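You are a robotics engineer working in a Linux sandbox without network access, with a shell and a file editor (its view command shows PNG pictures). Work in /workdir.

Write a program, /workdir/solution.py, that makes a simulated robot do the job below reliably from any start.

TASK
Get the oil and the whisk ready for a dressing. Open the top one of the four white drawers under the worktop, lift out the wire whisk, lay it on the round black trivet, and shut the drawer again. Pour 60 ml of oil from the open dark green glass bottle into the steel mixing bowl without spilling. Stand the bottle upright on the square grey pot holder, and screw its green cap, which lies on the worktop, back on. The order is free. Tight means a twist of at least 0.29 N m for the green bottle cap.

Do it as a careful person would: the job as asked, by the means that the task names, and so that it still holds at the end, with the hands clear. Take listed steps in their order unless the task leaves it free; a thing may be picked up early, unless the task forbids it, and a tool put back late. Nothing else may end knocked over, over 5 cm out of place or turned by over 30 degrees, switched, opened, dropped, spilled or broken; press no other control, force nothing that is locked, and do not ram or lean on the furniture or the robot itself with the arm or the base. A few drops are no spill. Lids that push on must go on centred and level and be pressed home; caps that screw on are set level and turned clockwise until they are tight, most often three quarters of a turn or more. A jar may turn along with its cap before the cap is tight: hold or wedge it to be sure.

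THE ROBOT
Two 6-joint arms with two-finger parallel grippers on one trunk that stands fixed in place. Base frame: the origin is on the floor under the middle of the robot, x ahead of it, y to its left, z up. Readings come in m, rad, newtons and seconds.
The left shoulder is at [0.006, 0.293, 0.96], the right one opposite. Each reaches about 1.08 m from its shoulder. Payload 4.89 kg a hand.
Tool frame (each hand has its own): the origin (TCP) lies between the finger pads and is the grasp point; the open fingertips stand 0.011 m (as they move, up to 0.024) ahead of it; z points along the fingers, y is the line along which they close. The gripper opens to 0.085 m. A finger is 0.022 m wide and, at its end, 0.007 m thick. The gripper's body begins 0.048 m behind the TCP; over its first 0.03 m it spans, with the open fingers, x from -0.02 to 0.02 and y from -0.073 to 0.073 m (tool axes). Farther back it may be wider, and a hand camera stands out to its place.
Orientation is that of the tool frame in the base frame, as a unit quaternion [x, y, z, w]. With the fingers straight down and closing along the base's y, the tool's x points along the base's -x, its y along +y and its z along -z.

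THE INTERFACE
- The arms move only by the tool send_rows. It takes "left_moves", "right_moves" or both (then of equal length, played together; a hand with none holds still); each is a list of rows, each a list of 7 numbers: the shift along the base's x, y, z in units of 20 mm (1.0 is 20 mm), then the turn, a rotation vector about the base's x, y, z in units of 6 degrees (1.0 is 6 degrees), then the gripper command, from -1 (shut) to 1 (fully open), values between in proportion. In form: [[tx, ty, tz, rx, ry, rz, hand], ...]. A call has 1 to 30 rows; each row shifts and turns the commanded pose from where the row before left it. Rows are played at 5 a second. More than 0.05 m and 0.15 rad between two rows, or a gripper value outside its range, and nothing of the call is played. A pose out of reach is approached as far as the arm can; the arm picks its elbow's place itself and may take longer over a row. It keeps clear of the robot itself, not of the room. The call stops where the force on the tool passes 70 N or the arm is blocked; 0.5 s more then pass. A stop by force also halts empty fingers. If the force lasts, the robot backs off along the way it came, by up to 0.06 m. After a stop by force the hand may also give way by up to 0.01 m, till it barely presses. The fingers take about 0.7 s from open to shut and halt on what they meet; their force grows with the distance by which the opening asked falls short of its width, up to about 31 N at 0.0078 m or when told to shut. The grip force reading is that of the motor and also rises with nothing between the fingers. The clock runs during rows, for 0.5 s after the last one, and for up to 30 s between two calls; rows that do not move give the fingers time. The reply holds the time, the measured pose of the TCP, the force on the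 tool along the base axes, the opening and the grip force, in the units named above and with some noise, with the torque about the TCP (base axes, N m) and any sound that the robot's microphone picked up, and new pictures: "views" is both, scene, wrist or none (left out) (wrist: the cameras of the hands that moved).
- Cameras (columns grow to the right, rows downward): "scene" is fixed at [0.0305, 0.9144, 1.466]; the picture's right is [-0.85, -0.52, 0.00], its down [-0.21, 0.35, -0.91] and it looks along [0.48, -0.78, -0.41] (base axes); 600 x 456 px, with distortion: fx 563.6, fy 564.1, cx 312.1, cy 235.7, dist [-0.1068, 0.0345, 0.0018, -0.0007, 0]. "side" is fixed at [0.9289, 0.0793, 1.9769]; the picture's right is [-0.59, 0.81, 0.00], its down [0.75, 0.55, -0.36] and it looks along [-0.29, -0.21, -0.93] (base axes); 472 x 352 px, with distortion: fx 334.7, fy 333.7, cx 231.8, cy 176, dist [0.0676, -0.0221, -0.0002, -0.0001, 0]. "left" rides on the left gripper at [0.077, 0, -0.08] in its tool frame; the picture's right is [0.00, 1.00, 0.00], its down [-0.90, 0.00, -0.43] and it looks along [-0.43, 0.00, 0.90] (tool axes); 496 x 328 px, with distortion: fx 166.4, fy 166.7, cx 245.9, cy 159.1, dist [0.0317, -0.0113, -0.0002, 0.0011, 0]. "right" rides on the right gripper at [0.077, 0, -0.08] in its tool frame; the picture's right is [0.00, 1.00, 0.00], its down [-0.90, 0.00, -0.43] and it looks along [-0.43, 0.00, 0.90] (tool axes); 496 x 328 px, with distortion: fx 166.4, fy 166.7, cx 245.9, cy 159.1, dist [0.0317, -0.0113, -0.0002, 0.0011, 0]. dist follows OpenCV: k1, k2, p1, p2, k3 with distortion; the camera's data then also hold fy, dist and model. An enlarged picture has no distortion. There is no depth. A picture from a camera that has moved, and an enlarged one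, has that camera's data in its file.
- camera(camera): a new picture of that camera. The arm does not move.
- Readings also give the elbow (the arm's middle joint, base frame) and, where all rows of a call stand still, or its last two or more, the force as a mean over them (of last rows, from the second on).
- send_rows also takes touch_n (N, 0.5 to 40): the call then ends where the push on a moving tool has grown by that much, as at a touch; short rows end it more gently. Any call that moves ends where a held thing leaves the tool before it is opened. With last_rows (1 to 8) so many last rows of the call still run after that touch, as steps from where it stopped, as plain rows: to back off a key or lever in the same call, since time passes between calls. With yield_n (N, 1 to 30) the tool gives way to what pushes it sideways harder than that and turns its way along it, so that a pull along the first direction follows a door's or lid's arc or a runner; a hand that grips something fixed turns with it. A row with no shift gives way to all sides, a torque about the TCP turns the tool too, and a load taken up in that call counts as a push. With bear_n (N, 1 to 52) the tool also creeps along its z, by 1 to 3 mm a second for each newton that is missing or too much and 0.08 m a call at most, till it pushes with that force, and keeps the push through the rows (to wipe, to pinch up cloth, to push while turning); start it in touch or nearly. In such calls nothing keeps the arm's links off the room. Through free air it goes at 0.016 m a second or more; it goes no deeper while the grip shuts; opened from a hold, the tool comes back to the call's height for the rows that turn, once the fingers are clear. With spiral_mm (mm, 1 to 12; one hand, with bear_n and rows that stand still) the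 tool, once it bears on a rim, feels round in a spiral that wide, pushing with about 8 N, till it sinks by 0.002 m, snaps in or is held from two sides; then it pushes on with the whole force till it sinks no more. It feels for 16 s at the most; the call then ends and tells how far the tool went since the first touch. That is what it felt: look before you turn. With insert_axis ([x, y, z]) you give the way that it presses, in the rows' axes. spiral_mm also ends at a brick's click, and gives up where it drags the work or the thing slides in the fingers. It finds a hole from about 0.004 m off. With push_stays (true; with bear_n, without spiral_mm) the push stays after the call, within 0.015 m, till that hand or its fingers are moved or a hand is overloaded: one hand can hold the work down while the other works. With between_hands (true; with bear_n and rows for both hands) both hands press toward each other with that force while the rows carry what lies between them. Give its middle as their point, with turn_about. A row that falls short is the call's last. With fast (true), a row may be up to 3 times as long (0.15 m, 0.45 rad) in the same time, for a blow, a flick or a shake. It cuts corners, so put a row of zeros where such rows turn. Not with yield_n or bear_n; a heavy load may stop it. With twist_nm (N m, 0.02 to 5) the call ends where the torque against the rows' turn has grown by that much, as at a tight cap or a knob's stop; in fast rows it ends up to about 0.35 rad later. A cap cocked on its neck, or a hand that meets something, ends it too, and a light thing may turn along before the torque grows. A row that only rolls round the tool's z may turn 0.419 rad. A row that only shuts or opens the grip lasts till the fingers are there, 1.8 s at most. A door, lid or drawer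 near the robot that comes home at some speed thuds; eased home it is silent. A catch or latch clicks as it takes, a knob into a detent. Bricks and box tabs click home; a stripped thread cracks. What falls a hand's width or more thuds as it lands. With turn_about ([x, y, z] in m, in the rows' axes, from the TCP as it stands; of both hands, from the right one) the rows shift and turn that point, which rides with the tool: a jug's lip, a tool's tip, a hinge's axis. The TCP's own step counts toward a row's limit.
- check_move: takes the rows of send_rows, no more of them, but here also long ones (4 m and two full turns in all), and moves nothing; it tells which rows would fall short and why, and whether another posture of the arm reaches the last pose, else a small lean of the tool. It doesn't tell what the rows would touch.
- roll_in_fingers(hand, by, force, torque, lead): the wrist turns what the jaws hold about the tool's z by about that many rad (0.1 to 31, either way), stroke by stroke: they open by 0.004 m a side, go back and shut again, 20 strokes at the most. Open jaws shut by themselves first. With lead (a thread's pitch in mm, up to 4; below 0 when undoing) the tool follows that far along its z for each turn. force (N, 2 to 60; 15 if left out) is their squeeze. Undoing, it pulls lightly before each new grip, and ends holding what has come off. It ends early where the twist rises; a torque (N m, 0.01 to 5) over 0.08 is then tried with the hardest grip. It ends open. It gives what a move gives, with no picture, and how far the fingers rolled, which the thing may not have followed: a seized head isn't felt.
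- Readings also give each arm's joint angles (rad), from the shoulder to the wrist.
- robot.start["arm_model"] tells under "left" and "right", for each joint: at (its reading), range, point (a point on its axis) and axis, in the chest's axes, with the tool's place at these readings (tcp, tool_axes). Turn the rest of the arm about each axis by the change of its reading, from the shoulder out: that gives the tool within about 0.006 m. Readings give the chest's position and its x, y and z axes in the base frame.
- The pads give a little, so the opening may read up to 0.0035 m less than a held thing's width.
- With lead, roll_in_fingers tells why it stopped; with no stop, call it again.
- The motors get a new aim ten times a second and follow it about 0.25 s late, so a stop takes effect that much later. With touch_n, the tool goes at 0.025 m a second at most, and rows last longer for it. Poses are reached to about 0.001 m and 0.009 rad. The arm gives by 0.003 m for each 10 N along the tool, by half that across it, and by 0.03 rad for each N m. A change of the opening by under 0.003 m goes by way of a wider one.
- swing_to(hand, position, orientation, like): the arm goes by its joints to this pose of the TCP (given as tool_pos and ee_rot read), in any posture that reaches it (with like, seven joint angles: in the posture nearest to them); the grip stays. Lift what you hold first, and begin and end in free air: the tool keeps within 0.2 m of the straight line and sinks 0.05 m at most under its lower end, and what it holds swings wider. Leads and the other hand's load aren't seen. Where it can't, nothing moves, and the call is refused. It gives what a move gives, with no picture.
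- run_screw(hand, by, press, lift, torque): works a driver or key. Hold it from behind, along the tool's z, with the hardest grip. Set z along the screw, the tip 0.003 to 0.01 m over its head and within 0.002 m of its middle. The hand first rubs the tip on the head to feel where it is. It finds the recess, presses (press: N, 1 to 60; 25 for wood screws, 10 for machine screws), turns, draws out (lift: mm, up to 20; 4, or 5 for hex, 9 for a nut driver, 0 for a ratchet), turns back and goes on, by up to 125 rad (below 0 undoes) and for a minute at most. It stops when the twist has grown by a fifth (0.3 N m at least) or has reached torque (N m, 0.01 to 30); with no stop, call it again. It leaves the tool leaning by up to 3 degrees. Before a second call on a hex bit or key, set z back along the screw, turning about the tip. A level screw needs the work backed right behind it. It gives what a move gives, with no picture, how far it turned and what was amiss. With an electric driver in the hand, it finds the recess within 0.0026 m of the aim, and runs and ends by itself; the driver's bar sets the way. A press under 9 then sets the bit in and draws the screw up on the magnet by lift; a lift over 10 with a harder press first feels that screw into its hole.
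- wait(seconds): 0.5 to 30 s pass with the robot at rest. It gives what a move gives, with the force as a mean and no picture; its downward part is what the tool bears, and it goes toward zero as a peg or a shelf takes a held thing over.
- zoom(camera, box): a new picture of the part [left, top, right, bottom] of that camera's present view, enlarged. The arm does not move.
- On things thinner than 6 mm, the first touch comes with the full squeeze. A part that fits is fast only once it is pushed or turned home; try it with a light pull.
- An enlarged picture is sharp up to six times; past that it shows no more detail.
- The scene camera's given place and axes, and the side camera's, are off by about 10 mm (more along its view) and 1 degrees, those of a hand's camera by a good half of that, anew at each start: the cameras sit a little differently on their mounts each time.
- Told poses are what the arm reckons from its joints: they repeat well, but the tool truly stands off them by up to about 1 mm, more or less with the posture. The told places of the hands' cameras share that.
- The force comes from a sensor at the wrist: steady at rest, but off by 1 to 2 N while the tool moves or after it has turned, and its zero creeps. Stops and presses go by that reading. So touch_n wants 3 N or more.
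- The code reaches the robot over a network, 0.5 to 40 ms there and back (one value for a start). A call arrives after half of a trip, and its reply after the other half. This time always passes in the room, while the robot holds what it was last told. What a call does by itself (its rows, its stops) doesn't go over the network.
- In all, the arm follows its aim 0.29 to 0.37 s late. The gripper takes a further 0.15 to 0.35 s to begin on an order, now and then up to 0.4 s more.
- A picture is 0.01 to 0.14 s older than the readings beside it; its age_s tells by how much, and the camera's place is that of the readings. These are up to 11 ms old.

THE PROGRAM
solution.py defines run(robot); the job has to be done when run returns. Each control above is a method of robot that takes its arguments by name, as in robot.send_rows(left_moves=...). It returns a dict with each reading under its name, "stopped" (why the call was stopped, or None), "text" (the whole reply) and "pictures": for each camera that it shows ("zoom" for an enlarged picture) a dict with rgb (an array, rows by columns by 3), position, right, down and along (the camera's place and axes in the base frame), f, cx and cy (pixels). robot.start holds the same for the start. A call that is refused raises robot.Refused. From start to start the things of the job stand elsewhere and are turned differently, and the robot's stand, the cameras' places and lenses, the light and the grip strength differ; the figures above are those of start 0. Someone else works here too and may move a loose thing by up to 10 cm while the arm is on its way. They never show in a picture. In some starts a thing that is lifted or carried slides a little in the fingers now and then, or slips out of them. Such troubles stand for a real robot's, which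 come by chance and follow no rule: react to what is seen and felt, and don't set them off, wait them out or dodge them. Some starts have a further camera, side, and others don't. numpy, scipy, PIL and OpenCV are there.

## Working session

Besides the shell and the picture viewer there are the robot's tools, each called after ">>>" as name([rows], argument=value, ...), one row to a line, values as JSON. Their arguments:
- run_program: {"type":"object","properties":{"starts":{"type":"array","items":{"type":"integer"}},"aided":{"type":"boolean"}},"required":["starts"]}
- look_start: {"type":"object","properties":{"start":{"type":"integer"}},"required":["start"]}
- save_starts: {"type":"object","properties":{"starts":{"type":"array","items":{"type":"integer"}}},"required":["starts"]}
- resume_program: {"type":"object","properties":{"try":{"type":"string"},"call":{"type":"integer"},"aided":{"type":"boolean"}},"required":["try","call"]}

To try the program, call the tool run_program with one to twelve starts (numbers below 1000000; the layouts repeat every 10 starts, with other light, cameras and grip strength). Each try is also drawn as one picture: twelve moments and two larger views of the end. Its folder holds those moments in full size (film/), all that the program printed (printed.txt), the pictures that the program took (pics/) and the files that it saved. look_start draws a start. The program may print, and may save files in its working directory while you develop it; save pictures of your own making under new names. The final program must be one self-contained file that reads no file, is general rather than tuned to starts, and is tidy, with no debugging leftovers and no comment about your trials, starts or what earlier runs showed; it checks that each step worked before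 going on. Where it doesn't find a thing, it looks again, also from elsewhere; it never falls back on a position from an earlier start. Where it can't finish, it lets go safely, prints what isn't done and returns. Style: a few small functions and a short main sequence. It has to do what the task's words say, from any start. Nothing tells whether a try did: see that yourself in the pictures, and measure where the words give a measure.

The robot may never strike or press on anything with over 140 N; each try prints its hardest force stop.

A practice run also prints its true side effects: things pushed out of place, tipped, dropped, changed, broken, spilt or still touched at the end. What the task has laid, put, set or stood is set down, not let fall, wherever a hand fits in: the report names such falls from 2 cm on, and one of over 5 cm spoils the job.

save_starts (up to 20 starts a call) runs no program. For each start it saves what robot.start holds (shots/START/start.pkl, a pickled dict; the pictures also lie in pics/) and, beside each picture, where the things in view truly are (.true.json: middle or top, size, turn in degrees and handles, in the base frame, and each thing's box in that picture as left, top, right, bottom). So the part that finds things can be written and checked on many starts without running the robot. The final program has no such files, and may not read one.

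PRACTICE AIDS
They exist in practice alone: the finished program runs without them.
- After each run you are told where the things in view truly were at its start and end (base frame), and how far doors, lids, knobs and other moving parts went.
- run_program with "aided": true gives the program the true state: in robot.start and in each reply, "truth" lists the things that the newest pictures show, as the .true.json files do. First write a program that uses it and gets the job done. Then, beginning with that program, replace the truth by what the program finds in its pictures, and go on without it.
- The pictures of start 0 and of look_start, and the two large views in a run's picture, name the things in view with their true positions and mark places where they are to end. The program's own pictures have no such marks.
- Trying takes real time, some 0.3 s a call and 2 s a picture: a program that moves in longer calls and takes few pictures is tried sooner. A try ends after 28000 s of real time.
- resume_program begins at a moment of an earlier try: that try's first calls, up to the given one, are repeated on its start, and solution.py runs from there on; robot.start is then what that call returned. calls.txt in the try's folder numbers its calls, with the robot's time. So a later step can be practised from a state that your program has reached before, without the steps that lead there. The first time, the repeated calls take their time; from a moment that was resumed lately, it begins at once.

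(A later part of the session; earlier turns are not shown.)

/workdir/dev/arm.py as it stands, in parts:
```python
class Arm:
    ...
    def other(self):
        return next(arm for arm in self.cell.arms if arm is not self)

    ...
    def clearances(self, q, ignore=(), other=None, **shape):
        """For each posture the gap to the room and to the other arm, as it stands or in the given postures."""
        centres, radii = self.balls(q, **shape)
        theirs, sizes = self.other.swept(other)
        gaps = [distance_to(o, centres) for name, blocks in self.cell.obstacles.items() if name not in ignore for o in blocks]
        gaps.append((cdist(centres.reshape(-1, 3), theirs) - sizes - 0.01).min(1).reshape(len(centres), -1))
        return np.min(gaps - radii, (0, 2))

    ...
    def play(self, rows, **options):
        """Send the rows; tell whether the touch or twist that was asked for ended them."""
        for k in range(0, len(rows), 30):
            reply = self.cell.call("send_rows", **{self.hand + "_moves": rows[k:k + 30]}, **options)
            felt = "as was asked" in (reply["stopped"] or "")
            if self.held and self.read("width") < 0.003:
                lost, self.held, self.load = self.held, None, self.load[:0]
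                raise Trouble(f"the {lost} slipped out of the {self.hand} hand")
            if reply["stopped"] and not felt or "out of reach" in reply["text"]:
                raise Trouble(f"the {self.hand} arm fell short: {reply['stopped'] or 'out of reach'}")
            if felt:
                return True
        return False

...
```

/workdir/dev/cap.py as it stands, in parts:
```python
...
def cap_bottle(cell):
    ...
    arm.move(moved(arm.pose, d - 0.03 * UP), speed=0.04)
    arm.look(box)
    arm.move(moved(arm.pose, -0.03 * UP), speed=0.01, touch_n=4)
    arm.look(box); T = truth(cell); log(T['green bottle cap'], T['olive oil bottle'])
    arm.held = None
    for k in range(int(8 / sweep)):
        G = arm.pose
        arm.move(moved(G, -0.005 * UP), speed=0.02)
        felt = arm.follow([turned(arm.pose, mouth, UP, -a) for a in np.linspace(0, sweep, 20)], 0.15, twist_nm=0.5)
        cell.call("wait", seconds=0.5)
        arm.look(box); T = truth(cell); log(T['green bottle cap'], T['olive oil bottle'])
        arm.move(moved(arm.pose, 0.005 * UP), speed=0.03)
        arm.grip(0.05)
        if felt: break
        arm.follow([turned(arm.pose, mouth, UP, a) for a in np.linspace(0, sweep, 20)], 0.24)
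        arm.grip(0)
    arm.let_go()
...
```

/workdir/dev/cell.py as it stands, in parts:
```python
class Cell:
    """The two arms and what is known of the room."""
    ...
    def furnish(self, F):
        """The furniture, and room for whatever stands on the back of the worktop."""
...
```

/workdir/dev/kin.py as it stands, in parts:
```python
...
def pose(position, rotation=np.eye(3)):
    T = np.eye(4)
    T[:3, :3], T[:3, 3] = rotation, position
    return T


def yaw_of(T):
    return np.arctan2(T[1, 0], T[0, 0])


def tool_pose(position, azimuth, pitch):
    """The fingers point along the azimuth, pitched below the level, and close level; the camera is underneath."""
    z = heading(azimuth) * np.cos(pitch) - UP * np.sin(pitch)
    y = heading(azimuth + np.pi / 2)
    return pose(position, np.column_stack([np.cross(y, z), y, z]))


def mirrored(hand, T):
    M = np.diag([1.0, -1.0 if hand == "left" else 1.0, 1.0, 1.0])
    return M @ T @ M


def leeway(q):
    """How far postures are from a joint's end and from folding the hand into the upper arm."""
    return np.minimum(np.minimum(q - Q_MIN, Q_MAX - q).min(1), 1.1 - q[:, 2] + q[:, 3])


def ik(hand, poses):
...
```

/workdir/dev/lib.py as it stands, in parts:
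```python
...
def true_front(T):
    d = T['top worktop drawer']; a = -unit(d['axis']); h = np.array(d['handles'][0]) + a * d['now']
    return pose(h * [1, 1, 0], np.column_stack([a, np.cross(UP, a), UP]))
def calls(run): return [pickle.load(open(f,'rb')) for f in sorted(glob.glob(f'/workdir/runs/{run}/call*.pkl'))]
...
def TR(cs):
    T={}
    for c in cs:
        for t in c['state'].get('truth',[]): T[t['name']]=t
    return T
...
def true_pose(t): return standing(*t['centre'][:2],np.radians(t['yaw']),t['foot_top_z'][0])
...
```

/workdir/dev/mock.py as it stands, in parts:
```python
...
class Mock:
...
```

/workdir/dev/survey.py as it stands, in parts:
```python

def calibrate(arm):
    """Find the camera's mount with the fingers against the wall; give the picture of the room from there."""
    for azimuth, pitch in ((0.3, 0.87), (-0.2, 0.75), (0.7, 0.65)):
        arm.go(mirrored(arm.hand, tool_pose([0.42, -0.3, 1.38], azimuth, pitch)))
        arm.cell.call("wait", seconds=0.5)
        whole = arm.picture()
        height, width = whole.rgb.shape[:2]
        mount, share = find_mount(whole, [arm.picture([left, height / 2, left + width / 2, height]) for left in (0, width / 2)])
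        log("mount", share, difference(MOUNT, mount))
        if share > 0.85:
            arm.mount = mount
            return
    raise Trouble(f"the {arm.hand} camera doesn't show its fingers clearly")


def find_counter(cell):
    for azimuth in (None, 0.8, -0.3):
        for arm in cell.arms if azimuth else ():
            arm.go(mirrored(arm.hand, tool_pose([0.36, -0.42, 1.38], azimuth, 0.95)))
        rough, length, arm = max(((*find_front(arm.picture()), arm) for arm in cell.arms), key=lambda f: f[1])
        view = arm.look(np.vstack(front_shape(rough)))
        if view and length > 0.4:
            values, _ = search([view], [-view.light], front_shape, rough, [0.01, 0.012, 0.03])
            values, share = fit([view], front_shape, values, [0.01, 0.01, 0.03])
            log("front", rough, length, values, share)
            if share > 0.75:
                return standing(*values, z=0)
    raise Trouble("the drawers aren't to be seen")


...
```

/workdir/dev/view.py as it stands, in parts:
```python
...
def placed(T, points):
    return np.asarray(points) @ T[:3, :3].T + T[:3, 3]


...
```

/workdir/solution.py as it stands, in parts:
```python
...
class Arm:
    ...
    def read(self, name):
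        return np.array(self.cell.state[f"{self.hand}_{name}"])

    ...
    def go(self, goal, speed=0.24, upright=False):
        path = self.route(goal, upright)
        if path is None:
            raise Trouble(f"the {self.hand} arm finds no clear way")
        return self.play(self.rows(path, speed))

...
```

```bash
cd /workdir/dev; cat lib.py mock.py lg; cat t.py t2.py; ls ../runs | head -80; ls ../runs/009_start0; head -c 2500 ../shots/0/pics/*left.true.json
```

```text
import os,pickle,glob,sys,json
from PIL import Image
for _f in open('/workdir/dev/parts.txt').read().split():
    exec(compile(open(f'/workdir/dev/{_f}.py').read(),_f+'.py','exec'))
from mock import load
log=lambda *a:None
np.set_printoptions(precision=4,suppress=True,linewidth=170)
def true_front(T):
    d = T['top worktop drawer']; a = -unit(d['axis']); h = np.array(d['handles'][0]) + a * d['now']
    return pose(h * [1, 1, 0], np.column_stack([a, np.cross(UP, a), UP]))
def calls(run): return [pickle.load(open(f,'rb')) for f in sorted(glob.glob(f'/workdir/runs/{run}/call*.pkl'))]
def call(run,n): return pickle.load(open(glob.glob(f'/workdir/runs/{run}/call{n:03d}.pkl')[0],'rb'))
def pic(c): return list(c['pictures'].values())[0]
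def save(ims,cols=None,name='a',gamma=1,scale=1):
    ims=[np.nan_to_num(np.atleast_3d(i))*np.ones(3) for i in ims]; cols=cols or len(ims)
    h=max(i.shape[0] for i in ims); w=max(i.shape[1] for i in ims)
    M=np.zeros((h*((len(ims)+cols-1)//cols),w*cols,3))
    for k,i in enumerate(ims): M[k//cols*h:k//cols*h+i.shape[0],k%cols*w:k%cols*w+i.shape[1]]=i
    M=(np.clip(M/255,0,1)**gamma*255).astype('uint8')
    if scale!=1: M=cv2.resize(M,None,fx=scale,fy=scale,interpolation=cv2.INTER_AREA if scale<1 else cv2.INTER_CUBIC)
    Image.fromarray(M).save(f'/workdir/tmp/{name}.png')
def ruled(im,n):
    im=np.nan_to_num(im).copy(); im[::n,::3]=[255,255,0]; im[::3,::n]=[255,255,0]; return im
def tool_of(c,hand):
    s=c['state']; T=fk(hand,np.delete(np.array(s[hand+'_joint angles']),2))[0][0]; T[:3,3]=s[hand+'_tool_pos']; return T
def draw(view,parts,scale=2,im=None,col=(255,255,0)):
    if im is None: im=cv2.resize(view.rgb,None,fx=scale,fy=scale,interpolation=cv2.INTER_CUBIC)
    w,n=outline(view,parts)
    for p in view.pixels(w@np.vstack(parts)):
        x,y=np.round((p+0.5)*scale-0.5).astype(int)
        if 0<=x<im.shape[1] and 0<=y<im.shape[0]: im[y,x]=col
    return im
R9=[f'009_start{r}' for r in [0,1,2,3,4,5,6,7,8,9,18,22]]
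R5=[f'005_start{r}' for r in range(10,20)]
MOUNTS=pickle.load(open('/workdir/tmp/mounts.pkl','rb')) if os.path.exists('/workdir/tmp/mounts.pkl') else {}
def V(run,c): return View(pic(c),MOUNTS[run,c['args']['camera']])
def TR(cs):
    T={}
    for c in cs:
        for t in c['state'].get('truth',[]): T[t['name']]=t
    return T
def crop(v,p,rad,n=330,parts=None):
    p=np.array(p); q=v.pixels(p); s=rad*v.focal[0]/((p-v.eye)@v.frame[:3,2]); k=n/2/s
    im=cv2.warpAffine(v.rgb,np.array([[-k,0,n/2+k*q[0]],[0,-k,n/2+k*q[1]]]),(n,n),flags=cv2.INTER_CUBIC)
    if parts is not None:
        w,_=outline(v,parts)
        for x,y in np.round(n/2-k*(v.pixels(w@np.vstack(parts))-q)).astype(int):
            if 0<=x<n and 0<=y<n: im[y,x]=(255,255,0)
    return im
def into(v,T):
    v.frame=np.linalg.inv(T)@v.frame; v.eye=v.frame[:3,3]; return v
def true_pose(t): return standing(*t['centre'][:2],np.radians(t['yaw']),t['foot_top_z'][0])
NAMES={'bottle':'olive oil bottle','cap':'green bottle cap','bowl':'steel mixing bowl','pot holder':'pot holder','trivet':'trivet'}
import pickle, json, sys, runpy, os
import numpy as np
from scipy.spatial.transform import Rotation
def load(i):
    s=pickle.load(open(f'/workdir/shots/{i}/start.pkl','rb'))
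    T={}
    for c in s['pictures']:
        for t in json.load(open(f'/workdir/shots/{i}/pics/000_{c}.true.json'))['things']: T[t['name']]=t
    d=T['top worktop drawer']; a=-np.array(d['axis'])/np.linalg.norm(d['axis']); T['green bottle cap']=dict(name='green bottle cap',centre=np.array(d['handles'][0])+0.078*a+0.257*np.cross([0,0,1],a)+[0,0,.119])
    s['truth']=list(T.values())
    return s,T
class Mock:
    class Refused(Exception): pass
    def __init__(self,S,i):
        self.S=S; self.start,self.T=load(i); self.s={k:v for k,v in self.start.items() if k!='pictures'}; self.s['text']=''
        self.P={h:S['pose'](self.s[h+'_tool_pos'],Rotation.from_quat(self.s[h+'_ee_rot']).as_matrix()) for h in ('left','right')}
    def send_rows(self,**a):
        for h in ('left','right'):
            for r in a.get(h+'_moves',[]):
                r=np.array(r); assert np.linalg.norm(r[:3])<=2.5 and np.linalg.norm(r[3:6])*6<=np.degrees(0.42), r
                P=self.P[h]=self.S['pose'](self.P[h][:3,3]+r[:3]*.02,Rotation.from_rotvec(np.radians(r[3:6]*6)).as_matrix()@self.P[h][:3,:3])
                self.s['time_s']=round(self.s['time_s']+0.2,1)
            if h+'_moves' in a:
                q=self.S['ik'](h,P)[0]; self.s[h+'_joint angles']=np.insert(q,2,0); self.s[h+'_tool_pos']=P[:3,3].round(4); self.s[h+'_ee_rot']=Rotation.from_matrix(P[:3,:3]).as_quat()
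        self.s['time_s']+=0.5
        return dict(self.s)
    def camera(self,**a): return dict(stopped=None,text='',pictures={})
    zoom=camera
    def wait(self,**a): return dict(self.s)
if __name__=='__main__':
    os.chdir('/workdir/tmp'); S=runpy.run_path('/workdir/solution.py'); S['run'](Mock(S,int(sys.argv[1])))
#!/bin/bash
# lg run from to
grep -v "zoom\|camera" /workdir/runs/$1/log.txt | sed "s/'size': [^]]*], //g; s/'name': //g; s/'//g; s/, / /g" | awk -v a=${2:-0} -v b=${3:-9999} '/^#/{n=substr($1,2)+0} n>=a&&n<=b' | cut -c1-${4:-220}
from lib import *
import lib,time
lib.log=lambda *a:print('%.2f %.2f'%a[1:3],end=' ')
for r in R9:
    c=calls(r)
    for h,k in (('left',0),('right',5)):
        vs=[View(pic(q)) for q in c[k:k+3]]
        M,sh=find_mount(vs[0],vs[1:]); print('%.2f %.2f'%(sh,np.degrees(np.linalg.norm(difference(M,MOUNTS[r,h])[1]))),end=' ')
print()
for r in R5:
    c=calls(r); T=TR(c); F=true_front(T); out=T['top worktop drawer']['now']; w=true_pose(T['whisk'])
    for k in (-2,-1):
        v=V(r,c[k]);t=time.time(); W=find_whisk(v,placed(F,grid([-out,0,.729],([1,0,0],.07,min(.51,out+.07)),([0,1,0],-.2,.2),.002)),-.15)
        d=difference(np.eye(4),np.linalg.inv(w)@W) if W is not None else np.zeros((2,3))
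        print((d[0][:2]*1000).round(1),np.degrees(d[1][2]).round(1),'%.1f'%(time.time()-t),end=' | ')
    print()
from lib import *
ims=[]
for s in (1,4):
    cs=calls(f'007_start{s}'); z=[c for c in cs if c['args'].get('camera') in('left','right')]
    for c in z:
        v=V(f'009_start{s}',c); T=TR([c])
        if 'box' in c['args']:
            cap=T['green bottle cap']; b=T['olive oil bottle']; top=np.array(b['centre'])+.146*UP
            print(cap,b,v.focal)
            ims.append(draw(v,[placed(true_pose(cap),CAP.parts[0]),placed(true_pose(b),BOTTLE.parts[1])],1)[::-1,::-1])
        elif c is z[1] or c is z[3]: ims.append(v.rgb[::-1,::-1])
save(ims,4,gamma=.7)
002_start0
003_start2
004_start0
004_start1
004_start2
004_start9
005_start10
005_start11
005_start12
005_start13
005_start14
005_start15
005_start16
005_start17
005_start18
005_start19
006_start1
006_start2
006_start4
007_start0
007_start1
007_start4
008_start12
008_start2
008_start22
009_start0
009_start1
009_start18
009_start2
009_start22
009_start3
009_start4
009_start5
009_start6
009_start7
009_start8
009_start9
call003.pkl
call004.pkl
call005.pkl
call006.pkl
call007.pkl
call010.pkl
call011.pkl
call012.pkl
call013.pkl
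call014.pkl
call017.pkl
call018.pkl
call021.pkl
call022.pkl
call025.pkl
call026.pkl
call030.pkl
call031.pkl
call034.pkl
call035.pkl
call038.pkl
call039.pkl
calls.txt
film
film.png
log.txt
pics
printed.txt
solution.py
{"time_s": 0.0, "things": [{"name": "top worktop drawer", "centre": [0.828, -0.329, 0.746], "handles": [[0.654, -0.155, 0.762]], "moves": "slides", "axis": [-0.71, 0.71, 0.0], "now": 0.0, "shut_open": [0.0, 0.475], "box": [113, 136, 217, 214]}, {"name": "trivet", "centre": [0.66, -0.381, 0.879], "size": [0.18, 0.18, 0.018], "yaw": -46.0, "tilt": 0, "foot_top_z": [0.87, 0.888], "box": [77, 169, 132, 210]}, {"name": "olive oil bottle", "centre": [0.932, 0.04, 1.016], "size": [0.07, 0.07, 0.292], "yaw": 148.0, "tilt": 0, "foot_top_z": [0.87, 1.162], "box": [204, 230, 231, 288]}, {"name": "steel mixing bowl", "centre": [1.065, -0.307, 0.922], "size": [0.22, 0.217, 0.105], "yaw": -49.0, "tilt": 0, "foot_top_z": [0.87, 0.975], "box": [123, 283, 139, 295]}, {"name": "pot holder", "centre": [0.814, -0.15, 0.876], "size": [0.162, 0.171, 0.012], "yaw": -142.0, "tilt": 0, "foot_top_z": [0.87, 0.882], "box": [152, 205, 202, 233]}]}
```

```bash
cd /workdir/dev; sed -i '1s/.*/from functools import partial\nfrom itertools import islice, product/' kin.py; head -4 kin.py
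cat > mock2.py <<'EOF'
"""kinematic run of solution.py with perception stubbed"""
import sys,os,time,numpy as np
from mock import *
os.makedirs(f'/workdir/tmp/m{sys.argv[1]}',exist_ok=True); os.chdir(f'/workdir/tmp/m{sys.argv[1]}')
S={}; exec(compile(open('/workdir/solution.py').read(),'/workdir/solution.py','exec'),S)
NAMES={'bottle':'olive oil bottle','cap':'green bottle cap','bowl':'steel mixing bowl','pot holder':'pot holder','trivet':'trivet'}
i=int(sys.argv[1])
class M(Mock):
    def send_rows(self,**a):
        r=Mock.send_rows(self,**a); r['stopped']='as was asked' if 'touch_n' in a or 'twist_nm' in a else None
        for h in ('left','right'):
            if h+'_moves' in a:
                g=(a[h+'_moves'][-1][6]+1)/2*.085
                if g>0: self.s[h+'_width']=g
                r[h+'_width']=self.s[h+'_width']
        return r
R=M(S,i%10)
import lib
T=lib.TR(lib.calls(f'005_start{10+i%10}')); out=T['top worktop drawer']['now']; F=lib.true_front(R.T); F5=lib.true_front(T)
W0=F@S['pose']([out,0,0])@np.linalg.inv(F5)@lib.true_pose(T['whisk'])
rng=np.random.default_rng(i)
def locate(cell,thing):
    P=cell.places.get(thing)
    if P is None:
        P=lib.true_pose(R.T[NAMES[thing.name]])
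        if i>=10 and thing.name==list(NAMES)[(i//10-1)%5]:
            rad={'bottle':.045,'cap':.017,'bowl':.11,'pot holder':.09,'trivet':.09}
            for _ in range(1000):
                Q=S['moved'](P,S['heading'](rng.uniform(0,7))*rng.uniform(.05,.1)); a,u=(np.linalg.inv(F)@Q)[:2,3]
                if a>.0135+rad[thing.name] and u>-.26+rad[thing.name] and all(np.linalg.norm(Q[:2,3]-R.T[NAMES[n]]['centre'][:2])>rad[n]+rad[thing.name] for n in rad if n!=thing.name): P=Q; print('moved',thing.name,round(a,2),round(u,2)); break
    cell.put(thing,P); return P
S['Cell'].locate=locate
S['Arm'].look=lambda *a:None
S['find_whisk']=lambda *a:None
def calibrate(arm): arm.go(S['mirrored'](arm.hand, S['tool_pose']([0.42, -0.3, 1.38], .3,.87)))
S['calibrate']=calibrate; S['find_counter']=lambda c:F
seize=S['Arm'].seize
def sz(self,name,way_in,lift,load,widths):
    g=self.grip
    def grip(o): R.s[self.hand+'_width']=np.mean(widths); return g(o)
    self.grip=grip
    try: seize(self,name,way_in,lift,load,widths)
    finally: del self.grip
S['Arm'].seize=sz
init=S['Cell'].__init__
def ini(self,r): init(self,r); S['CELL']=self
S['Cell'].__init__=ini
S['find_whisk']=lambda v,floor,c: S['moved'](W0,-S['CELL'].drawn*F[:3,0])
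exec(open('/workdir/dev/stubs.py').read()) if os.path.exists('/workdir/dev/stubs.py') else None
t=time.time(); S['run'](R); print(i,'sim',round(R.s['time_s']),'cpu',round(time.time()-t))
EOF
./mk; export OMP_NUM_THREADS=1; seq 0 9 | xargs -P2 -I{} sh -c 'python3 mock2.py {} 2>&1 | tail -8'
```

```text
from functools import partial
from itertools import islice, product

import cv2
    if not arm.held: arm.let_go(); arm.park()
                                   ~~~~~~~~^^
  File "/workdir/solution.py", line 585, in park
    self.go(*[tool_pose(at, share * np.arctan2(y, x), np.arctan2(-z, np.hypot(x, y)) + 0.08) for share in (1, 0.8, 0.5, 0)])
    ~~~~~~~^^^^^^^^^^^^^^^^^^^^^^^^^^^^^^^^^^^^^^^^^^^^^^^^^^^^^^^^^^^^^^^^^^^^^^^^^^^^^^^^^^^^^^^^^^^^^^^^^^^^^^^^^^^^^^^^^
  File "/workdir/solution.py", line 580, in go
    raise Trouble(f"the {self.hand} arm finds no clear way")
Trouble: the left arm finds no clear way
    if not arm.held: arm.let_go(); arm.park()
                                   ~~~~~~~~^^
  File "/workdir/solution.py", line 585, in park
    self.go(*[tool_pose(at, share * np.arctan2(y, x), np.arctan2(-z, np.hypot(x, y)) + 0.08) for share in (1, 0.8, 0.5, 0)])
    ~~~~~~~^^^^^^^^^^^^^^^^^^^^^^^^^^^^^^^^^^^^^^^^^^^^^^^^^^^^^^^^^^^^^^^^^^^^^^^^^^^^^^^^^^^^^^^^^^^^^^^^^^^^^^^^^^^^^^^^^
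  File "/workdir/solution.py", line 580, in go
    raise Trouble(f"the {self.hand} arm finds no clear way")
Trouble: the right arm finds no clear way
    cell.locate(thing)
    ~~~~~~~~~~~^^^^^^^
  File "/workdir/dev/mock2.py", line 25, in locate
    P=lib.true_pose(R.T[NAMES[thing.name]])
  File "/workdir/dev/lib.py", line 52, in true_pose
    def true_pose(t): return standing(*t['centre'][:2],np.radians(t['yaw']),t['foot_top_z'][0])
                                                                  ~^^^^^^^
KeyError: 'yaw'
    if not arm.held: arm.let_go(); arm.park()
                                   ~~~~~~~~^^
  File "/workdir/solution.py", line 585, in park
    self.go(*[tool_pose(at, share * np.arctan2(y, x), np.arctan2(-z, np.hypot(x, y)) + 0.08) for share in (1, 0.8, 0.5, 0)])
    ~~~~~~~^^^^^^^^^^^^^^^^^^^^^^^^^^^^^^^^^^^^^^^^^^^^^^^^^^^^^^^^^^^^^^^^^^^^^^^^^^^^^^^^^^^^^^^^^^^^^^^^^^^^^^^^^^^^^^^^^
  File "/workdir/solution.py", line 580, in go
    raise Trouble(f"the {self.hand} arm finds no clear way")
Trouble: the right arm finds no clear way
    if not arm.held: arm.let_go(); arm.park()
                                   ~~~~~~~~^^
  File "/workdir/solution.py", line 585, in park
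    self.go(*[tool_pose(at, share * np.arctan2(y, x), np.arctan2(-z, np.hypot(x, y)) + 0.08) for share in (1, 0.8, 0.5, 0)])
    ~~~~~~~^^^^^^^^^^^^^^^^^^^^^^^^^^^^^^^^^^^^^^^^^^^^^^^^^^^^^^^^^^^^^^^^^^^^^^^^^^^^^^^^^^^^^^^^^^^^^^^^^^^^^^^^^^^^^^^^^
  File "/workdir/solution.py", line 580, in go
    raise Trouble(f"the {self.hand} arm finds no clear way")
Trouble: the right arm finds no clear way
    if not arm.held: arm.let_go(); arm.park()
                                   ~~~~~~~~^^
  File "/workdir/solution.py", line 585, in park
    self.go(*[tool_pose(at, share * np.arctan2(y, x), np.arctan2(-z, np.hypot(x, y)) + 0.08) for share in (1, 0.8, 0.5, 0)])
    ~~~~~~~^^^^^^^^^^^^^^^^^^^^^^^^^^^^^^^^^^^^^^^^^^^^^^^^^^^^^^^^^^^^^^^^^^^^^^^^^^^^^^^^^^^^^^^^^^^^^^^^^^^^^^^^^^^^^^^^^
  File "/workdir/solution.py", line 580, in go
    raise Trouble(f"the {self.hand} arm finds no clear way")
Trouble: the right arm finds no clear way
    if not arm.held: arm.let_go(); arm.park()
                                   ~~~~~~~~^^
  File "/workdir/solution.py", line 585, in park
    self.go(*[tool_pose(at, share * np.arctan2(y, x), np.arctan2(-z, np.hypot(x, y)) + 0.08) for share in (1, 0.8, 0.5, 0)])
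    ~~~~~~~^^^^^^^^^^^^^^^^^^^^^^^^^^^^^^^^^^^^^^^^^^^^^^^^^^^^^^^^^^^^^^^^^^^^^^^^^^^^^^^^^^^^^^^^^^^^^^^^^^^^^^^^^^^^^^^^^
  File "/workdir/solution.py", line 580, in go
    raise Trouble(f"the {self.hand} arm finds no clear way")
Trouble: the right arm finds no clear way
    if not arm.held: arm.let_go(); arm.park()
                                   ~~~~~~~~^^
  File "/workdir/solution.py", line 585, in park
    self.go(*[tool_pose(at, share * np.arctan2(y, x), np.arctan2(-z, np.hypot(x, y)) + 0.08) for share in (1, 0.8, 0.5, 0)])
    ~~~~~~~^^^^^^^^^^^^^^^^^^^^^^^^^^^^^^^^^^^^^^^^^^^^^^^^^^^^^^^^^^^^^^^^^^^^^^^^^^^^^^^^^^^^^^^^^^^^^^^^^^^^^^^^^^^^^^^^^
  File "/workdir/solution.py", line 580, in go
    raise Trouble(f"the {self.hand} arm finds no clear way")
Trouble: the right arm finds no clear way
    if not arm.held: arm.let_go(); arm.park()
                                   ~~~~~~~~^^
  File "/workdir/solution.py", line 585, in park
    self.go(*[tool_pose(at, share * np.arctan2(y, x), np.arctan2(-z, np.hypot(x, y)) + 0.08) for share in (1, 0.8, 0.5, 0)])
    ~~~~~~~^^^^^^^^^^^^^^^^^^^^^^^^^^^^^^^^^^^^^^^^^^^^^^^^^^^^^^^^^^^^^^^^^^^^^^^^^^^^^^^^^^^^^^^^^^^^^^^^^^^^^^^^^^^^^^^^^
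  File "/workdir/solution.py", line 580, in go
    raise Trouble(f"the {self.hand} arm finds no clear way")
Trouble: the right arm finds no clear way
    cell.locate(thing)
    ~~~~~~~~~~~^^^^^^^
  File "/workdir/dev/mock2.py", line 25, in locate
    P=lib.true_pose(R.T[NAMES[thing.name]])
  File "/workdir/dev/lib.py", line 52, in true_pose
    def true_pose(t): return standing(*t['centre'][:2],np.radians(t['yaw']),t['foot_top_z'][0])
                                                                  ~^^^^^^^
KeyError: 'yaw'
```

```bash
cd /workdir/dev; sed -i "s/centre=np.array(d\['handles'\]\[0\])+0.078/yaw=0,foot_top_z=[.87,.892],centre=np.array(d['handles'][0])+0.078/" mock.py; grep -v "^#" ../tmp/m0/log.txt | head; cat > t.py <<'EOF'
from lib import *
from mock import Mock
import lib
for i in (0,1,2,4,8):
    R=Mock(vars(lib),i); c=Cell(R); c.furnish(true_front(R.T)); print(i,c.front[:2,3],np.degrees(yaw_of(c.front)))
    for arm in c.arms:
        at = mirrored(arm.hand, pose([0.38, -0.42, 1.4]))[:3, 3]
        x, y, z = placed(c.front, [0.2, 0.22, WORKTOP]) - at
        G=[tool_pose(at, share * np.arctan2(y, x), np.arctan2(-z, np.hypot(x, y)) + 0.08) for share in (1, 0.8, 0.5, 0)]
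        print(arm.hand,np.degrees([np.arctan2(y,x),np.arctan2(-z, np.hypot(x, y))]),ik(arm.hand,G))
EOF
python3 t.py
```

```text
===== survey
TROUBLE the left arm finds no clear way
0 [ 0.654 -0.155] -45.0
left [-44.4874  33.5124] [[nan nan nan nan nan nan]
 [nan nan nan nan nan nan]
 [nan nan nan nan nan nan]
 [nan nan nan nan nan nan]]
right [26.053  39.8248] [[-1.2634 -0.6298  1.4024  0.6238  0.7861 -1.7798]
 [-1.2786 -0.6733  1.4324  0.6863  0.7777 -1.6729]
 [-1.2796 -0.7356  1.4822  0.8117  0.7772 -1.4796]
 [-1.1452 -0.8108  1.5943  1.1823  0.8624 -0.996 ]]
1 [0.791 0.018] 45.0
left [-14.8217  52.24  ] [[-0.9325 -0.6026  1.4176  1.0527  1.0376 -1.126 ]
 [-0.9127 -0.6134  1.4327  1.097   1.0559 -1.0461]
 [-0.876  -0.6264  1.4542  1.1648  1.0905 -0.9221]
 [-0.7957 -0.6386  1.4852  1.2757  1.1692 -0.7071]]
right [61.633  32.3957] [[nan nan nan nan nan nan]
 [nan nan nan nan nan nan]
 [nan nan nan nan nan nan]
 [nan nan nan nan nan nan]]
2 [ 0.672 -0.247] -0.0
left [-42.2563  38.5657] [[-1.2032 -0.4934  1.3143  0.4528  0.8227 -2.0865]
 [-1.2535 -0.5673  1.3616  0.5145  0.7917 -1.959 ]
 [-1.3135 -0.6771  1.43    0.6349  0.7597 -1.7329]
 [-1.2059 -0.8297  1.5939  1.1279  0.8209 -1.0614]]
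right [38.6172 40.0867] [[-1.2    -0.5221  1.3307  0.5153  0.8248 -1.9895]
 [-1.238  -0.5879  1.3747  0.5824  0.8009 -1.8603]
 [-1.2735 -0.6843  1.4417  0.7172  0.7804 -1.6273]
 [-1.1338 -0.8069  1.5937  1.1913  0.8706 -0.9843]]
4 [0.721 0.088] 45.0
left [-6.1146 58.1911] [[-0.7472 -0.5557  1.3941  1.1644  1.2187 -0.7954]
 [-0.7374 -0.5575  1.398   1.1771  1.2288 -0.7641]
 [-0.7221 -0.5597  1.4034  1.1958  1.2448 -0.7169]
 [-0.6948 -0.5623  1.4118  1.2258  1.2735 -0.6378]]
right [67.9008 31.3843] [[nan nan nan nan nan nan]
 [nan nan nan nan nan nan]
 [nan nan nan nan nan nan]
 [nan nan nan nan nan nan]]
8 [ 0.583 -0.084] -45.0
left [-44.4138  37.1325] [[    nan     nan     nan     nan     nan     nan]
 [-1.2692 -0.5552  1.3555  0.4625  0.7829 -2.0309]
 [-1.349  -0.6735  1.4227  0.5661  0.7433 -1.8172]
 [-1.2926 -0.8508  1.5837  1.0317  0.7702 -1.1653]]
right [35.0038 40.9674] [[-1.2022 -0.5504  1.3492  0.5676  0.8233 -1.9042]
 [-1.2301 -0.6087  1.3896  0.6372  0.8057 -1.7768]
 [-1.2477 -0.693   1.4533  0.7776  0.7952 -1.5461]
 [-1.0977 -0.7939  1.5907  1.2172  0.8978 -0.9487]]
```

```bash
cd /workdir/dev; cat > t.py <<'EOF'
from lib import *
from mock import Mock
import lib
Fs=[true_front(Mock(vars(lib),i).T) for i in range(10)]
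res=[]
for px,py,pz in product(np.arange(.34,.6,.04),np.arange(-.5,-.24,.04),(1.32,1.36,1.4)):
    L=[]
    for F in Fs:
      for hand in ('left','right'):
        at = mirrored(hand, pose([px,py,pz]))[:3, 3]
        x, y, z = placed(F, [0.2, 0.22, WORKTOP]) - at
        L.append(np.nan_to_num(leeway(ik(hand,tool_pose(at, np.arctan2(y, x), np.arctan2(-z, np.hypot(x, y)) + 0.1))),nan=-1)[0])
    res.append((min(L),px,py,pz))
for r in sorted(res)[::-1][:60:2]: print(np.round(r,2))
EOF
python3 t.py
```

```text
[ 0.42  0.58 -0.26  1.32]
[ 0.41  0.5  -0.26  1.36]
[ 0.41  0.5  -0.26  1.32]
[ 0.39  0.58 -0.26  1.36]
[ 0.35  0.54 -0.3   1.32]
[ 0.33  0.5  -0.26  1.4 ]
[ 0.33  0.54 -0.26  1.4 ]
[ 0.29  0.42 -0.26  1.36]
[ 0.28  0.54 -0.3   1.36]
[ 0.26  0.58 -0.3   1.36]
[ 0.23  0.54 -0.34  1.32]
[ 0.23  0.58 -0.34  1.32]
[ 0.21  0.46 -0.3   1.36]
[ 0.19  0.54 -0.3   1.4 ]
[ 0.17  0.42 -0.3   1.32]
[ 0.16  0.38 -0.26  1.36]
[ 0.15  0.58 -0.34  1.36]
[ 0.14  0.46 -0.3   1.4 ]
[ 0.12  0.54 -0.38  1.32]
[ 0.12  0.42 -0.3   1.36]
[ 0.1   0.38 -0.26  1.32]
[ 0.08  0.46 -0.34  1.36]
[ 0.05  0.42 -0.3   1.4 ]
[ 0.05  0.5  -0.34  1.4 ]
[ 0.05  0.54 -0.38  1.36]
[ 0.04  0.58 -0.38  1.36]
[ 0.03  0.58 -0.42  1.32]
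[ 0.02  0.5  -0.42  1.32]
[-1.    0.58 -0.38  1.4 ]
[-1.    0.58 -0.42  1.36]
```

```bash
cd /workdir/dev; sed -i 's/pose(\[0.38, -0.42, 1.4\])/pose([0.42, -0.3, 1.36])/; s/np.hypot(x, y)) + 0.08) for share/np.hypot(x, y)) + 0.1) for share/' arm.py; ./mk; export OMP_NUM_THREADS=1; seq 0 9 | xargs -P2 -I{} sh -c 'python3 mock2.py {} 2>&1 | grep -v "^ *[~^]*$" | tail -8 | cut -c1-200'
```

```text
1 sim 178 cpu 5
  File "/workdir/solution.py", line 123, in difference
    return B[:3, 3] - A[:3, 3], Rotation.from_matrix(B[:3, :3] @ A[:3, :3].T).as_rotvec()
  File "scipy/spatial/transform/_rotation.pyx", line 1159, in scipy.spatial.transform._rotation.Rotation.from_matrix
    u, s, vh = gufunc(a, signature=signature)
    raise LinAlgError("SVD did not converge")
numpy.linalg.LinAlgError: SVD did not converge
  File "/workdir/solution.py", line 123, in difference
    return B[:3, 3] - A[:3, 3], Rotation.from_matrix(B[:3, :3] @ A[:3, :3].T).as_rotvec()
  File "scipy/spatial/transform/_rotation.pyx", line 1159, in scipy.spatial.transform._rotation.Rotation.from_matrix
    u, s, vh = gufunc(a, signature=signature)
    raise LinAlgError("SVD did not converge")
numpy.linalg.LinAlgError: SVD did not converge
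pour_oil the left arm finds no clear way
pour_oil the left arm finds no clear way
stand_bottle the left arm finds no clear way
stand_bottle the left arm finds no clear way
cap_bottle no arm can take the cap to the bottle
cap_bottle no arm can take the cap to the bottle
3 sim 96 cpu 11
4 sim 186 cpu 7
5 sim 178 cpu 6
6 sim 185 cpu 5
7 sim 182 cpu 6
  File "/workdir/solution.py", line 123, in difference
    return B[:3, 3] - A[:3, 3], Rotation.from_matrix(B[:3, :3] @ A[:3, :3].T).as_rotvec()
  File "scipy/spatial/transform/_rotation.pyx", line 1159, in scipy.spatial.transform._rotation.Rotation.from_matrix
    u, s, vh = gufunc(a, signature=signature)
    raise LinAlgError("SVD did not converge")
numpy.linalg.LinAlgError: SVD did not converge
  File "/workdir/solution.py", line 123, in difference
    return B[:3, 3] - A[:3, 3], Rotation.from_matrix(B[:3, :3] @ A[:3, :3].T).as_rotvec()
  File "scipy/spatial/transform/_rotation.pyx", line 1159, in scipy.spatial.transform._rotation.Rotation.from_matrix
    u, s, vh = gufunc(a, signature=signature)
    raise LinAlgError("SVD did not converge")
numpy.linalg.LinAlgError: SVD did not converge
```

```bash
cd /workdir/dev; for i in 0 2 8 9 3; do echo "--- $i"; grep -v "^#\|^{\|^again" ../tmp/m$i/log.txt | cut -c1-150| tail -12; tail -3 ../tmp/m$i/log.txt | cut -c1-200; done
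```

```text
--- 0
plan take the whisk 0.0164 ['right', np.float64(0.044)]
plan lay the whisk on the trivet 0.012 []
===== shut_drawer
plan move the drawer 0.0028 ['right']
===== pour_oil
plan take the bottle 0.0287 ['right']
===== stand_bottle
plan stand the bottle on the pot holder 0.037 []
===== cap_bottle
plan take the cap to the bottle 0.0021 ['right']
plan turn the cap 0.264 [np.float64(1.3962634015954636), np.float64(2.0943951023931953)]
[ 0.814 -0.15   1.173] {'name': 'green bottle cap', 'yaw': 0, 'foot_top_z': [0.87, 0.892], 'centre': array([ 0.8909, -0.0284,  0.881 ])} {'name': 'oli
#68 148.6 send r 19 [ 0.8126 -0.1582  1.2355] [0.0, 0.0, 0.0] [0.0, 0.0, 0.0] 0.0325  
[ 0.814 -0.15   1.173] {'name': 'green bottle cap', 'yaw': 0, 'foot_top_z': [0.87, 0.892], 'centre': array([ 0.8909, -0.0284,  0.881 ])} {'name': 'olive oil bottle', 'centre': [0.932, 0.04, 1.016], 's
#69 151.5 send r 12 [ 0.8537 -0.0897  1.2055] [0.0, 0.0, 0.0] [0.0, 0.0, 0.0] 0.0325  
--- 2
plan take the whisk 0 []
TROUBLE no arm can take the whisk
===== shut_drawer
plan move the drawer 0.0042 ['left']
===== pour_oil
plan take the bottle 0.0325 ['right']
===== stand_bottle
plan stand the bottle on the pot holder 0.037 []
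===== cap_bottle
plan take the cap to the bottle 0.0062 ['right']
plan turn the cap 0.264 [np.float64(1.3962634015954636), np.float64(2.0943951023931953)]
[ 0.8   -0.13   1.173] {'name': 'green bottle cap', 'yaw': 0, 'foot_top_z': [0.87, 0.892], 'centre': array([0.75 , 0.01 , 0.881])} {'name': 'olive oil
[ 0.8   -0.13   1.173] {'name': 'green bottle cap', 'yaw': 0, 'foot_top_z': [0.87, 0.892], 'centre': array([0.75 , 0.01 , 0.881])} {'name': 'olive oil bottle', 'centre': [0.881, 0.206, 1.016], 'size':
#62 137.4 send r 30 [0.9274 0.0546 1.206 ] [0.0, 0.0, 0.0] [0.0, 0.0, 0.0] 0.0325  
#63 138.1 send r 1 [0.9296 0.0578 1.2055] [0.0, 0.0, 0.0] [0.0, 0.0, 0.0] 0.0325  
--- 8
plan take the whisk 0.0068 ['left', np.float64(0.044)]
plan lay the whisk on the trivet 0.0116 []
===== shut_drawer
plan move the drawer 0.0056 ['right']
===== pour_oil
plan take the bottle 0.0028 ['right']
===== stand_bottle
plan stand the bottle on the pot holder 0.0261 []
===== cap_bottle
plan take the cap to the bottle 0.0024 ['left']
plan turn the cap 0.1011 [np.float64(6.1086523819801535), np.float64(1.0471975511965976)]
[ 0.756 -0.092  1.173] {'name': 'green bottle cap', 'yaw': 0, 'foot_top_z': [0.87, 0.892], 'centre': array([0.8199, 0.0426, 0.881 ])} {'name': 'olive 
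#67 150.5 send l 10 [ 0.7479 -0.0906  1.2355] [0.0, 0.0, 0.0] [0.0, 0.0, 0.0] 0.0325  
[ 0.756 -0.092  1.173] {'name': 'green bottle cap', 'yaw': 0, 'foot_top_z': [0.87, 0.892], 'centre': array([0.8199, 0.0426, 0.881 ])} {'name': 'olive oil bottle', 'centre': [0.957, 0.04, 1.016], 'size
#68 154.8 send l 19 [ 0.885  -0.0932  1.2055] [0.0, 0.0, 0.0] [0.0, 0.0, 0.0] 0.0325  
--- 9
plan take the whisk 0.0164 ['left', np.float64(0.044)]
plan lay the whisk on the trivet 0.0115 []
===== shut_drawer
plan move the drawer 0.0075 ['left']
===== pour_oil
plan take the bottle 0.0158 ['left']
===== stand_bottle
plan stand the bottle on the pot holder 0.0325 []
===== cap_bottle
plan take the cap to the bottle 0.0064 ['left']
plan turn the cap 0.264 [np.float64(0.0), np.float64(2.0943951023931953)]
[0.641 0.409 1.173] {'name': 'green bottle cap', 'yaw': 0, 'foot_top_z': [0.87, 0.892], 'centre': array([0.5234, 0.4669, 0.881 ])} {'name': 'olive oil
#74 175.6 send l 25 [0.372  0.6271 1.1707] [0.0, 0.0, 0.0] [0.0, 0.0, 0.0] 0.0325 as was asked 
#75 175.6 wait l 0 [0.372  0.6271 1.1707] [0.0, 0.0, 0.0] [0.0, 0.0, 0.0] 0.0325  
{'name': 'green bottle cap', 'yaw': 0, 'foot_top_z': [0.87, 0.892], 'centre': array([0.5234, 0.4669, 0.881 ])} {'name': 'olive oil bottle', 'centre': [0.478, 0.695, 1.016], 'size': [0.07, 0.07, 0.292]
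--- 3
TROUBLE the left arm finds no clear way
TROUBLE the left arm finds no clear way
===== stand_bottle
plan stand the bottle on the pot holder 0.037 []
TROUBLE the left arm finds no clear way
plan stand the bottle on the pot holder 0.037 []
TROUBLE the left arm finds no clear way
===== cap_bottle
plan take the cap to the bottle -0.0156 ['left']
TROUBLE no arm can take the cap to the bottle
plan take the cap to the bottle -0.0156 ['left']
TROUBLE no arm can take the cap to the bottle
plan take the cap to the bottle -0.0156 ['left']
TROUBLE no arm can take the cap to the bottle
#44 96.2 send r 2 [ 0.42 -0.3   1.36] [0.0, 0.0, 0.0] [0.0, 0.0, 0.0] 0.036  
```

```bash
cd /workdir/dev; grep -v "^{\|^again" ../tmp/m3/log.txt | cut -c1-150| sed -n '38,60p'; grep -v "^{\|^again" ../tmp/m2/log.txt | cut -c1-150| sed -n '1,28p'
cat > stubs.py <<'EOF'
if len(sys.argv)>2: exec(open('/workdir/dev/'+sys.argv[2]).read())
EOF
cat > d1.py <<'EOF'
route=S['Arm'].route
def rt(self,goal,upright=False):
    p=route(self,goal,upright)
    if p is None:
        e=S['ik'](self.hand,goal)[0]; print(self.hand,upright,self.joints,e,self.pose[:3,3],goal[:3,3],self.clearances(np.array([self.joints,e])),self.other.pose[:3,3])
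    return p
S['Arm'].route=rt
tw=S['take_whisk']
def t2(cell,W,*a):
    print('whisk',(np.linalg.inv(F)@W)[:3,3],np.degrees(S['yaw_of'](np.linalg.inv(F)@W)),cell.drawn)
    for o in sorted(S['whisk_grips'](cell,W),key=lambda o:-o[0])[:3]: print(o[0],o[1].hand,o[2][:3,2:].T.ravel(),o[3],max(s for s,_ in S['whisk_beds'](cell,*o[1:3])))
    return tw(cell,W,*a)
S['take_whisk']=t2
EOF
python3 mock2.py 3 d1.py 2>&1 | head -8;  python3 mock2.py 2 d1.py 2>&1 | head -5
```

```text
#30 72.2 send r 3 [ 0.7465 -0.0318  0.7646] [0.0, 0.0, 0.0] [0.0, 0.0, 0.0] 0.012  
#31 75.3 send r 13 [ 0.7634 -0.0148  0.7646] [0.0, 0.0, 0.0] [0.0, 0.0, 0.0] 0.012 as was asked 
#32 76.0 send r 1 [ 0.7634 -0.0148  0.7646] [0.0, 0.0, 0.0] [0.0, 0.0, 0.0] 0.036  
#33 77.1 send r 3 [ 0.7572 -0.0458  0.7798] [0.0, 0.0, 0.0] [0.0, 0.0, 0.0] 0.036  
#34 81.6 send r 20 [ 0.42 -0.3   1.36] [0.0, 0.0, 0.0] [0.0, 0.0, 0.0] 0.036  
===== pour_oil
plan take the bottle 0.0112 ['left']
#35 86.3 send l 21 [0.5322 0.2601 0.995 ] [0.0, 0.0, 0.0] [0.0, 0.0, 0.0] 0.085  
#36 88.4 send l 8 [0.481 0.328 0.995] [0.0, 0.0, 0.0] [0.0, 0.0, 0.0] 0.085  
#37 89.1 send l 1 [0.481 0.328 0.995] [0.0, 0.0, 0.0] [0.0, 0.0, 0.0] 0.0685  
#38 90.8 send l 6 [0.481 0.328 1.055] [0.0, 0.0, 0.0] [0.0, 0.0, 0.0] 0.0685  
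TROUBLE the left arm finds no clear way
#39 91.7 send r 2 [ 0.42 -0.3   1.36] [0.0, 0.0, 0.0] [0.0, 0.0, 0.0] 0.036  
TROUBLE the left arm finds no clear way
#40 92.6 send r 2 [ 0.42 -0.3   1.36] [0.0, 0.0, 0.0] [0.0, 0.0, 0.0] 0.036  
===== stand_bottle
plan stand the bottle on the pot holder 0.037 []
TROUBLE the left arm finds no clear way
#41 93.5 send r 2 [ 0.42 -0.3   1.36] [0.0, 0.0, 0.0] [0.0, 0.0, 0.0] 0.036  
plan stand the bottle on the pot holder 0.037 []
TROUBLE the left arm finds no clear way
#42 94.4 send r 2 [ 0.42 -0.3   1.36] [0.0, 0.0, 0.0] [0.0, 0.0, 0.0] 0.036  
===== cap_bottle
===== survey
#1 1.9 send l 7 [0.42 0.3  1.38] [0.0, 0.0, 0.0] [0.0, 0.0, 0.0] 0.085  
#2 3.8 send r 7 [ 0.42 -0.3   1.38] [0.0, 0.0, 0.0] [0.0, 0.0, 0.0] 0.085  
#3 5.1 send l 4 [0.42 0.3  1.36] [0.0, 0.0, 0.0] [0.0, 0.0, 0.0] 0.085  
#4 6.2 send r 3 [ 0.42 -0.3   1.36] [0.0, 0.0, 0.0] [0.0, 0.0, 0.0] 0.085  
===== open_drawer
plan move the drawer 0.0042 ['left']
#5 11.7 send l 25 [ 0.6417 -0.2364  0.7875] [0.0, 0.0, 0.0] [0.0, 0.0, 0.0] 0.036  
#6 13.0 send l 4 [ 0.6675 -0.2454  0.7657] [0.0, 0.0, 0.0] [0.0, 0.0, 0.0] 0.036  
#7 13.7 send l 1 [ 0.6675 -0.2454  0.7657] [0.0, 0.0, 0.0] [0.0, 0.0, 0.0] 0.012  
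#8 19.4 send l 26 [ 0.3283 -0.2455  0.7664] [0.0, 0.0, 0.0] [0.0, 0.0, 0.0] 0.012  
#9 20.1 send l 1 [ 0.3283 -0.2455  0.7664] [0.0, 0.0, 0.0] [0.0, 0.0, 0.0] 0.036  
#10 21.2 send l 3 [ 0.3066 -0.2364  0.7923] [0.0, 0.0, 0.0] [0.0, 0.0, 0.0] 0.036  
#11 26.5 send l 24 [0.42 0.3  1.36] [0.0, 0.0, 0.0] [0.0, 0.0, 0.0] 0.036  
===== move_whisk
#12 28.4 send r 7 [ 0.4908 -0.3614  1.1217] [0.0, 0.0, 0.0] [0.0, 0.0, 0.0] 0.085  
#13 30.3 send r 7 [ 0.42 -0.3   1.36] [0.0, 0.0, 0.0] [0.0, 0.0, 0.0] 0.085  
plan take the whisk 0 []
TROUBLE no arm can take the whisk
#14 31.2 send l 2 [0.42 0.3  1.36] [0.0, 0.0, 0.0] [0.0, 0.0, 0.0] 0.036  
#15 32.1 send r 2 [ 0.42 -0.3   1.36] [0.0, 0.0, 0.0] [0.0, 0.0, 0.0] 0.085  
#16 34.0 send r 7 [ 0.4908 -0.3614  1.1217] [0.0, 0.0, 0.0] [0.0, 0.0, 0.0] 0.085  
#17 35.9 send r 7 [ 0.42 -0.3   1.36] [0.0, 0.0, 0.0] [0.0, 0.0, 0.0] 0.085  
plan take the whisk 0 []
TROUBLE no arm can take the whisk
#18 36.8 send l 2 [0.42 0.3  1.36] [0.0, 0.0, 0.0] [0.0, 0.0, 0.0] 0.036  
#19 37.7 send r 2 [ 0.42 -0.3   1.36] [0.0, 0.0, 0.0] [0.0, 0.0, 0.0] 0.085  
===== shut_drawer
whisk [-0.1411  0.0403  0.729 ] 112.0 0.45999844456144307
0.01640875740893442 right [ 0.     0.    -1.    -0.045  0.     0.026] 0.044 -0.4383139057605232
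0.01640875740893442 left [-0.     0.    -1.    -0.045 -0.     0.026] 0.044 -0.45587294327046257
0.01640875740893442 right [-0.     0.    -1.    -0.045 -0.     0.026] 0.044 -0.4312940928209748
left True [0.2385 0.4594 1.4026 0.7321 2.2086 2.8676] [-0.1067  0.5834  1.5046  3.2858  1.2256 -0.1316] [0.481 0.328 1.055] [0.9017 0.293  1.131 ] [0.0563 0.0267] [ 0.42 -0.3   1.36]
pour_oil the left arm finds no clear way
left True [0.2385 0.4594 1.4026 0.7321 2.2086 2.8676] [-0.1067  0.5834  1.5046  3.2858  1.2256 -0.1316] [0.481 0.328 1.055] [0.9017 0.293  1.131 ] [0.0563 0.0267] [ 0.42 -0.3   1.36]
pour_oil the left arm finds no clear way
numpy/linalg/_linalg.py:2431: RuntimeWarning: invalid value encountered in det
  r = _umath_linalg.det(a, signature=signature)
whisk [ 0.046 -0.022  0.729] -178.0 0.339974689081911
-0.00037370393814591135 right [-0.     -0.3894 -0.9211  0.095   0.0034  0.0343] 0.07921052631578948 0.011524158719090453
-0.0005229244662040526 right [-0.     -0.1987 -0.9801  0.095   0.0009  0.0307] 0.07921052631578948 0.011560019455684866
```

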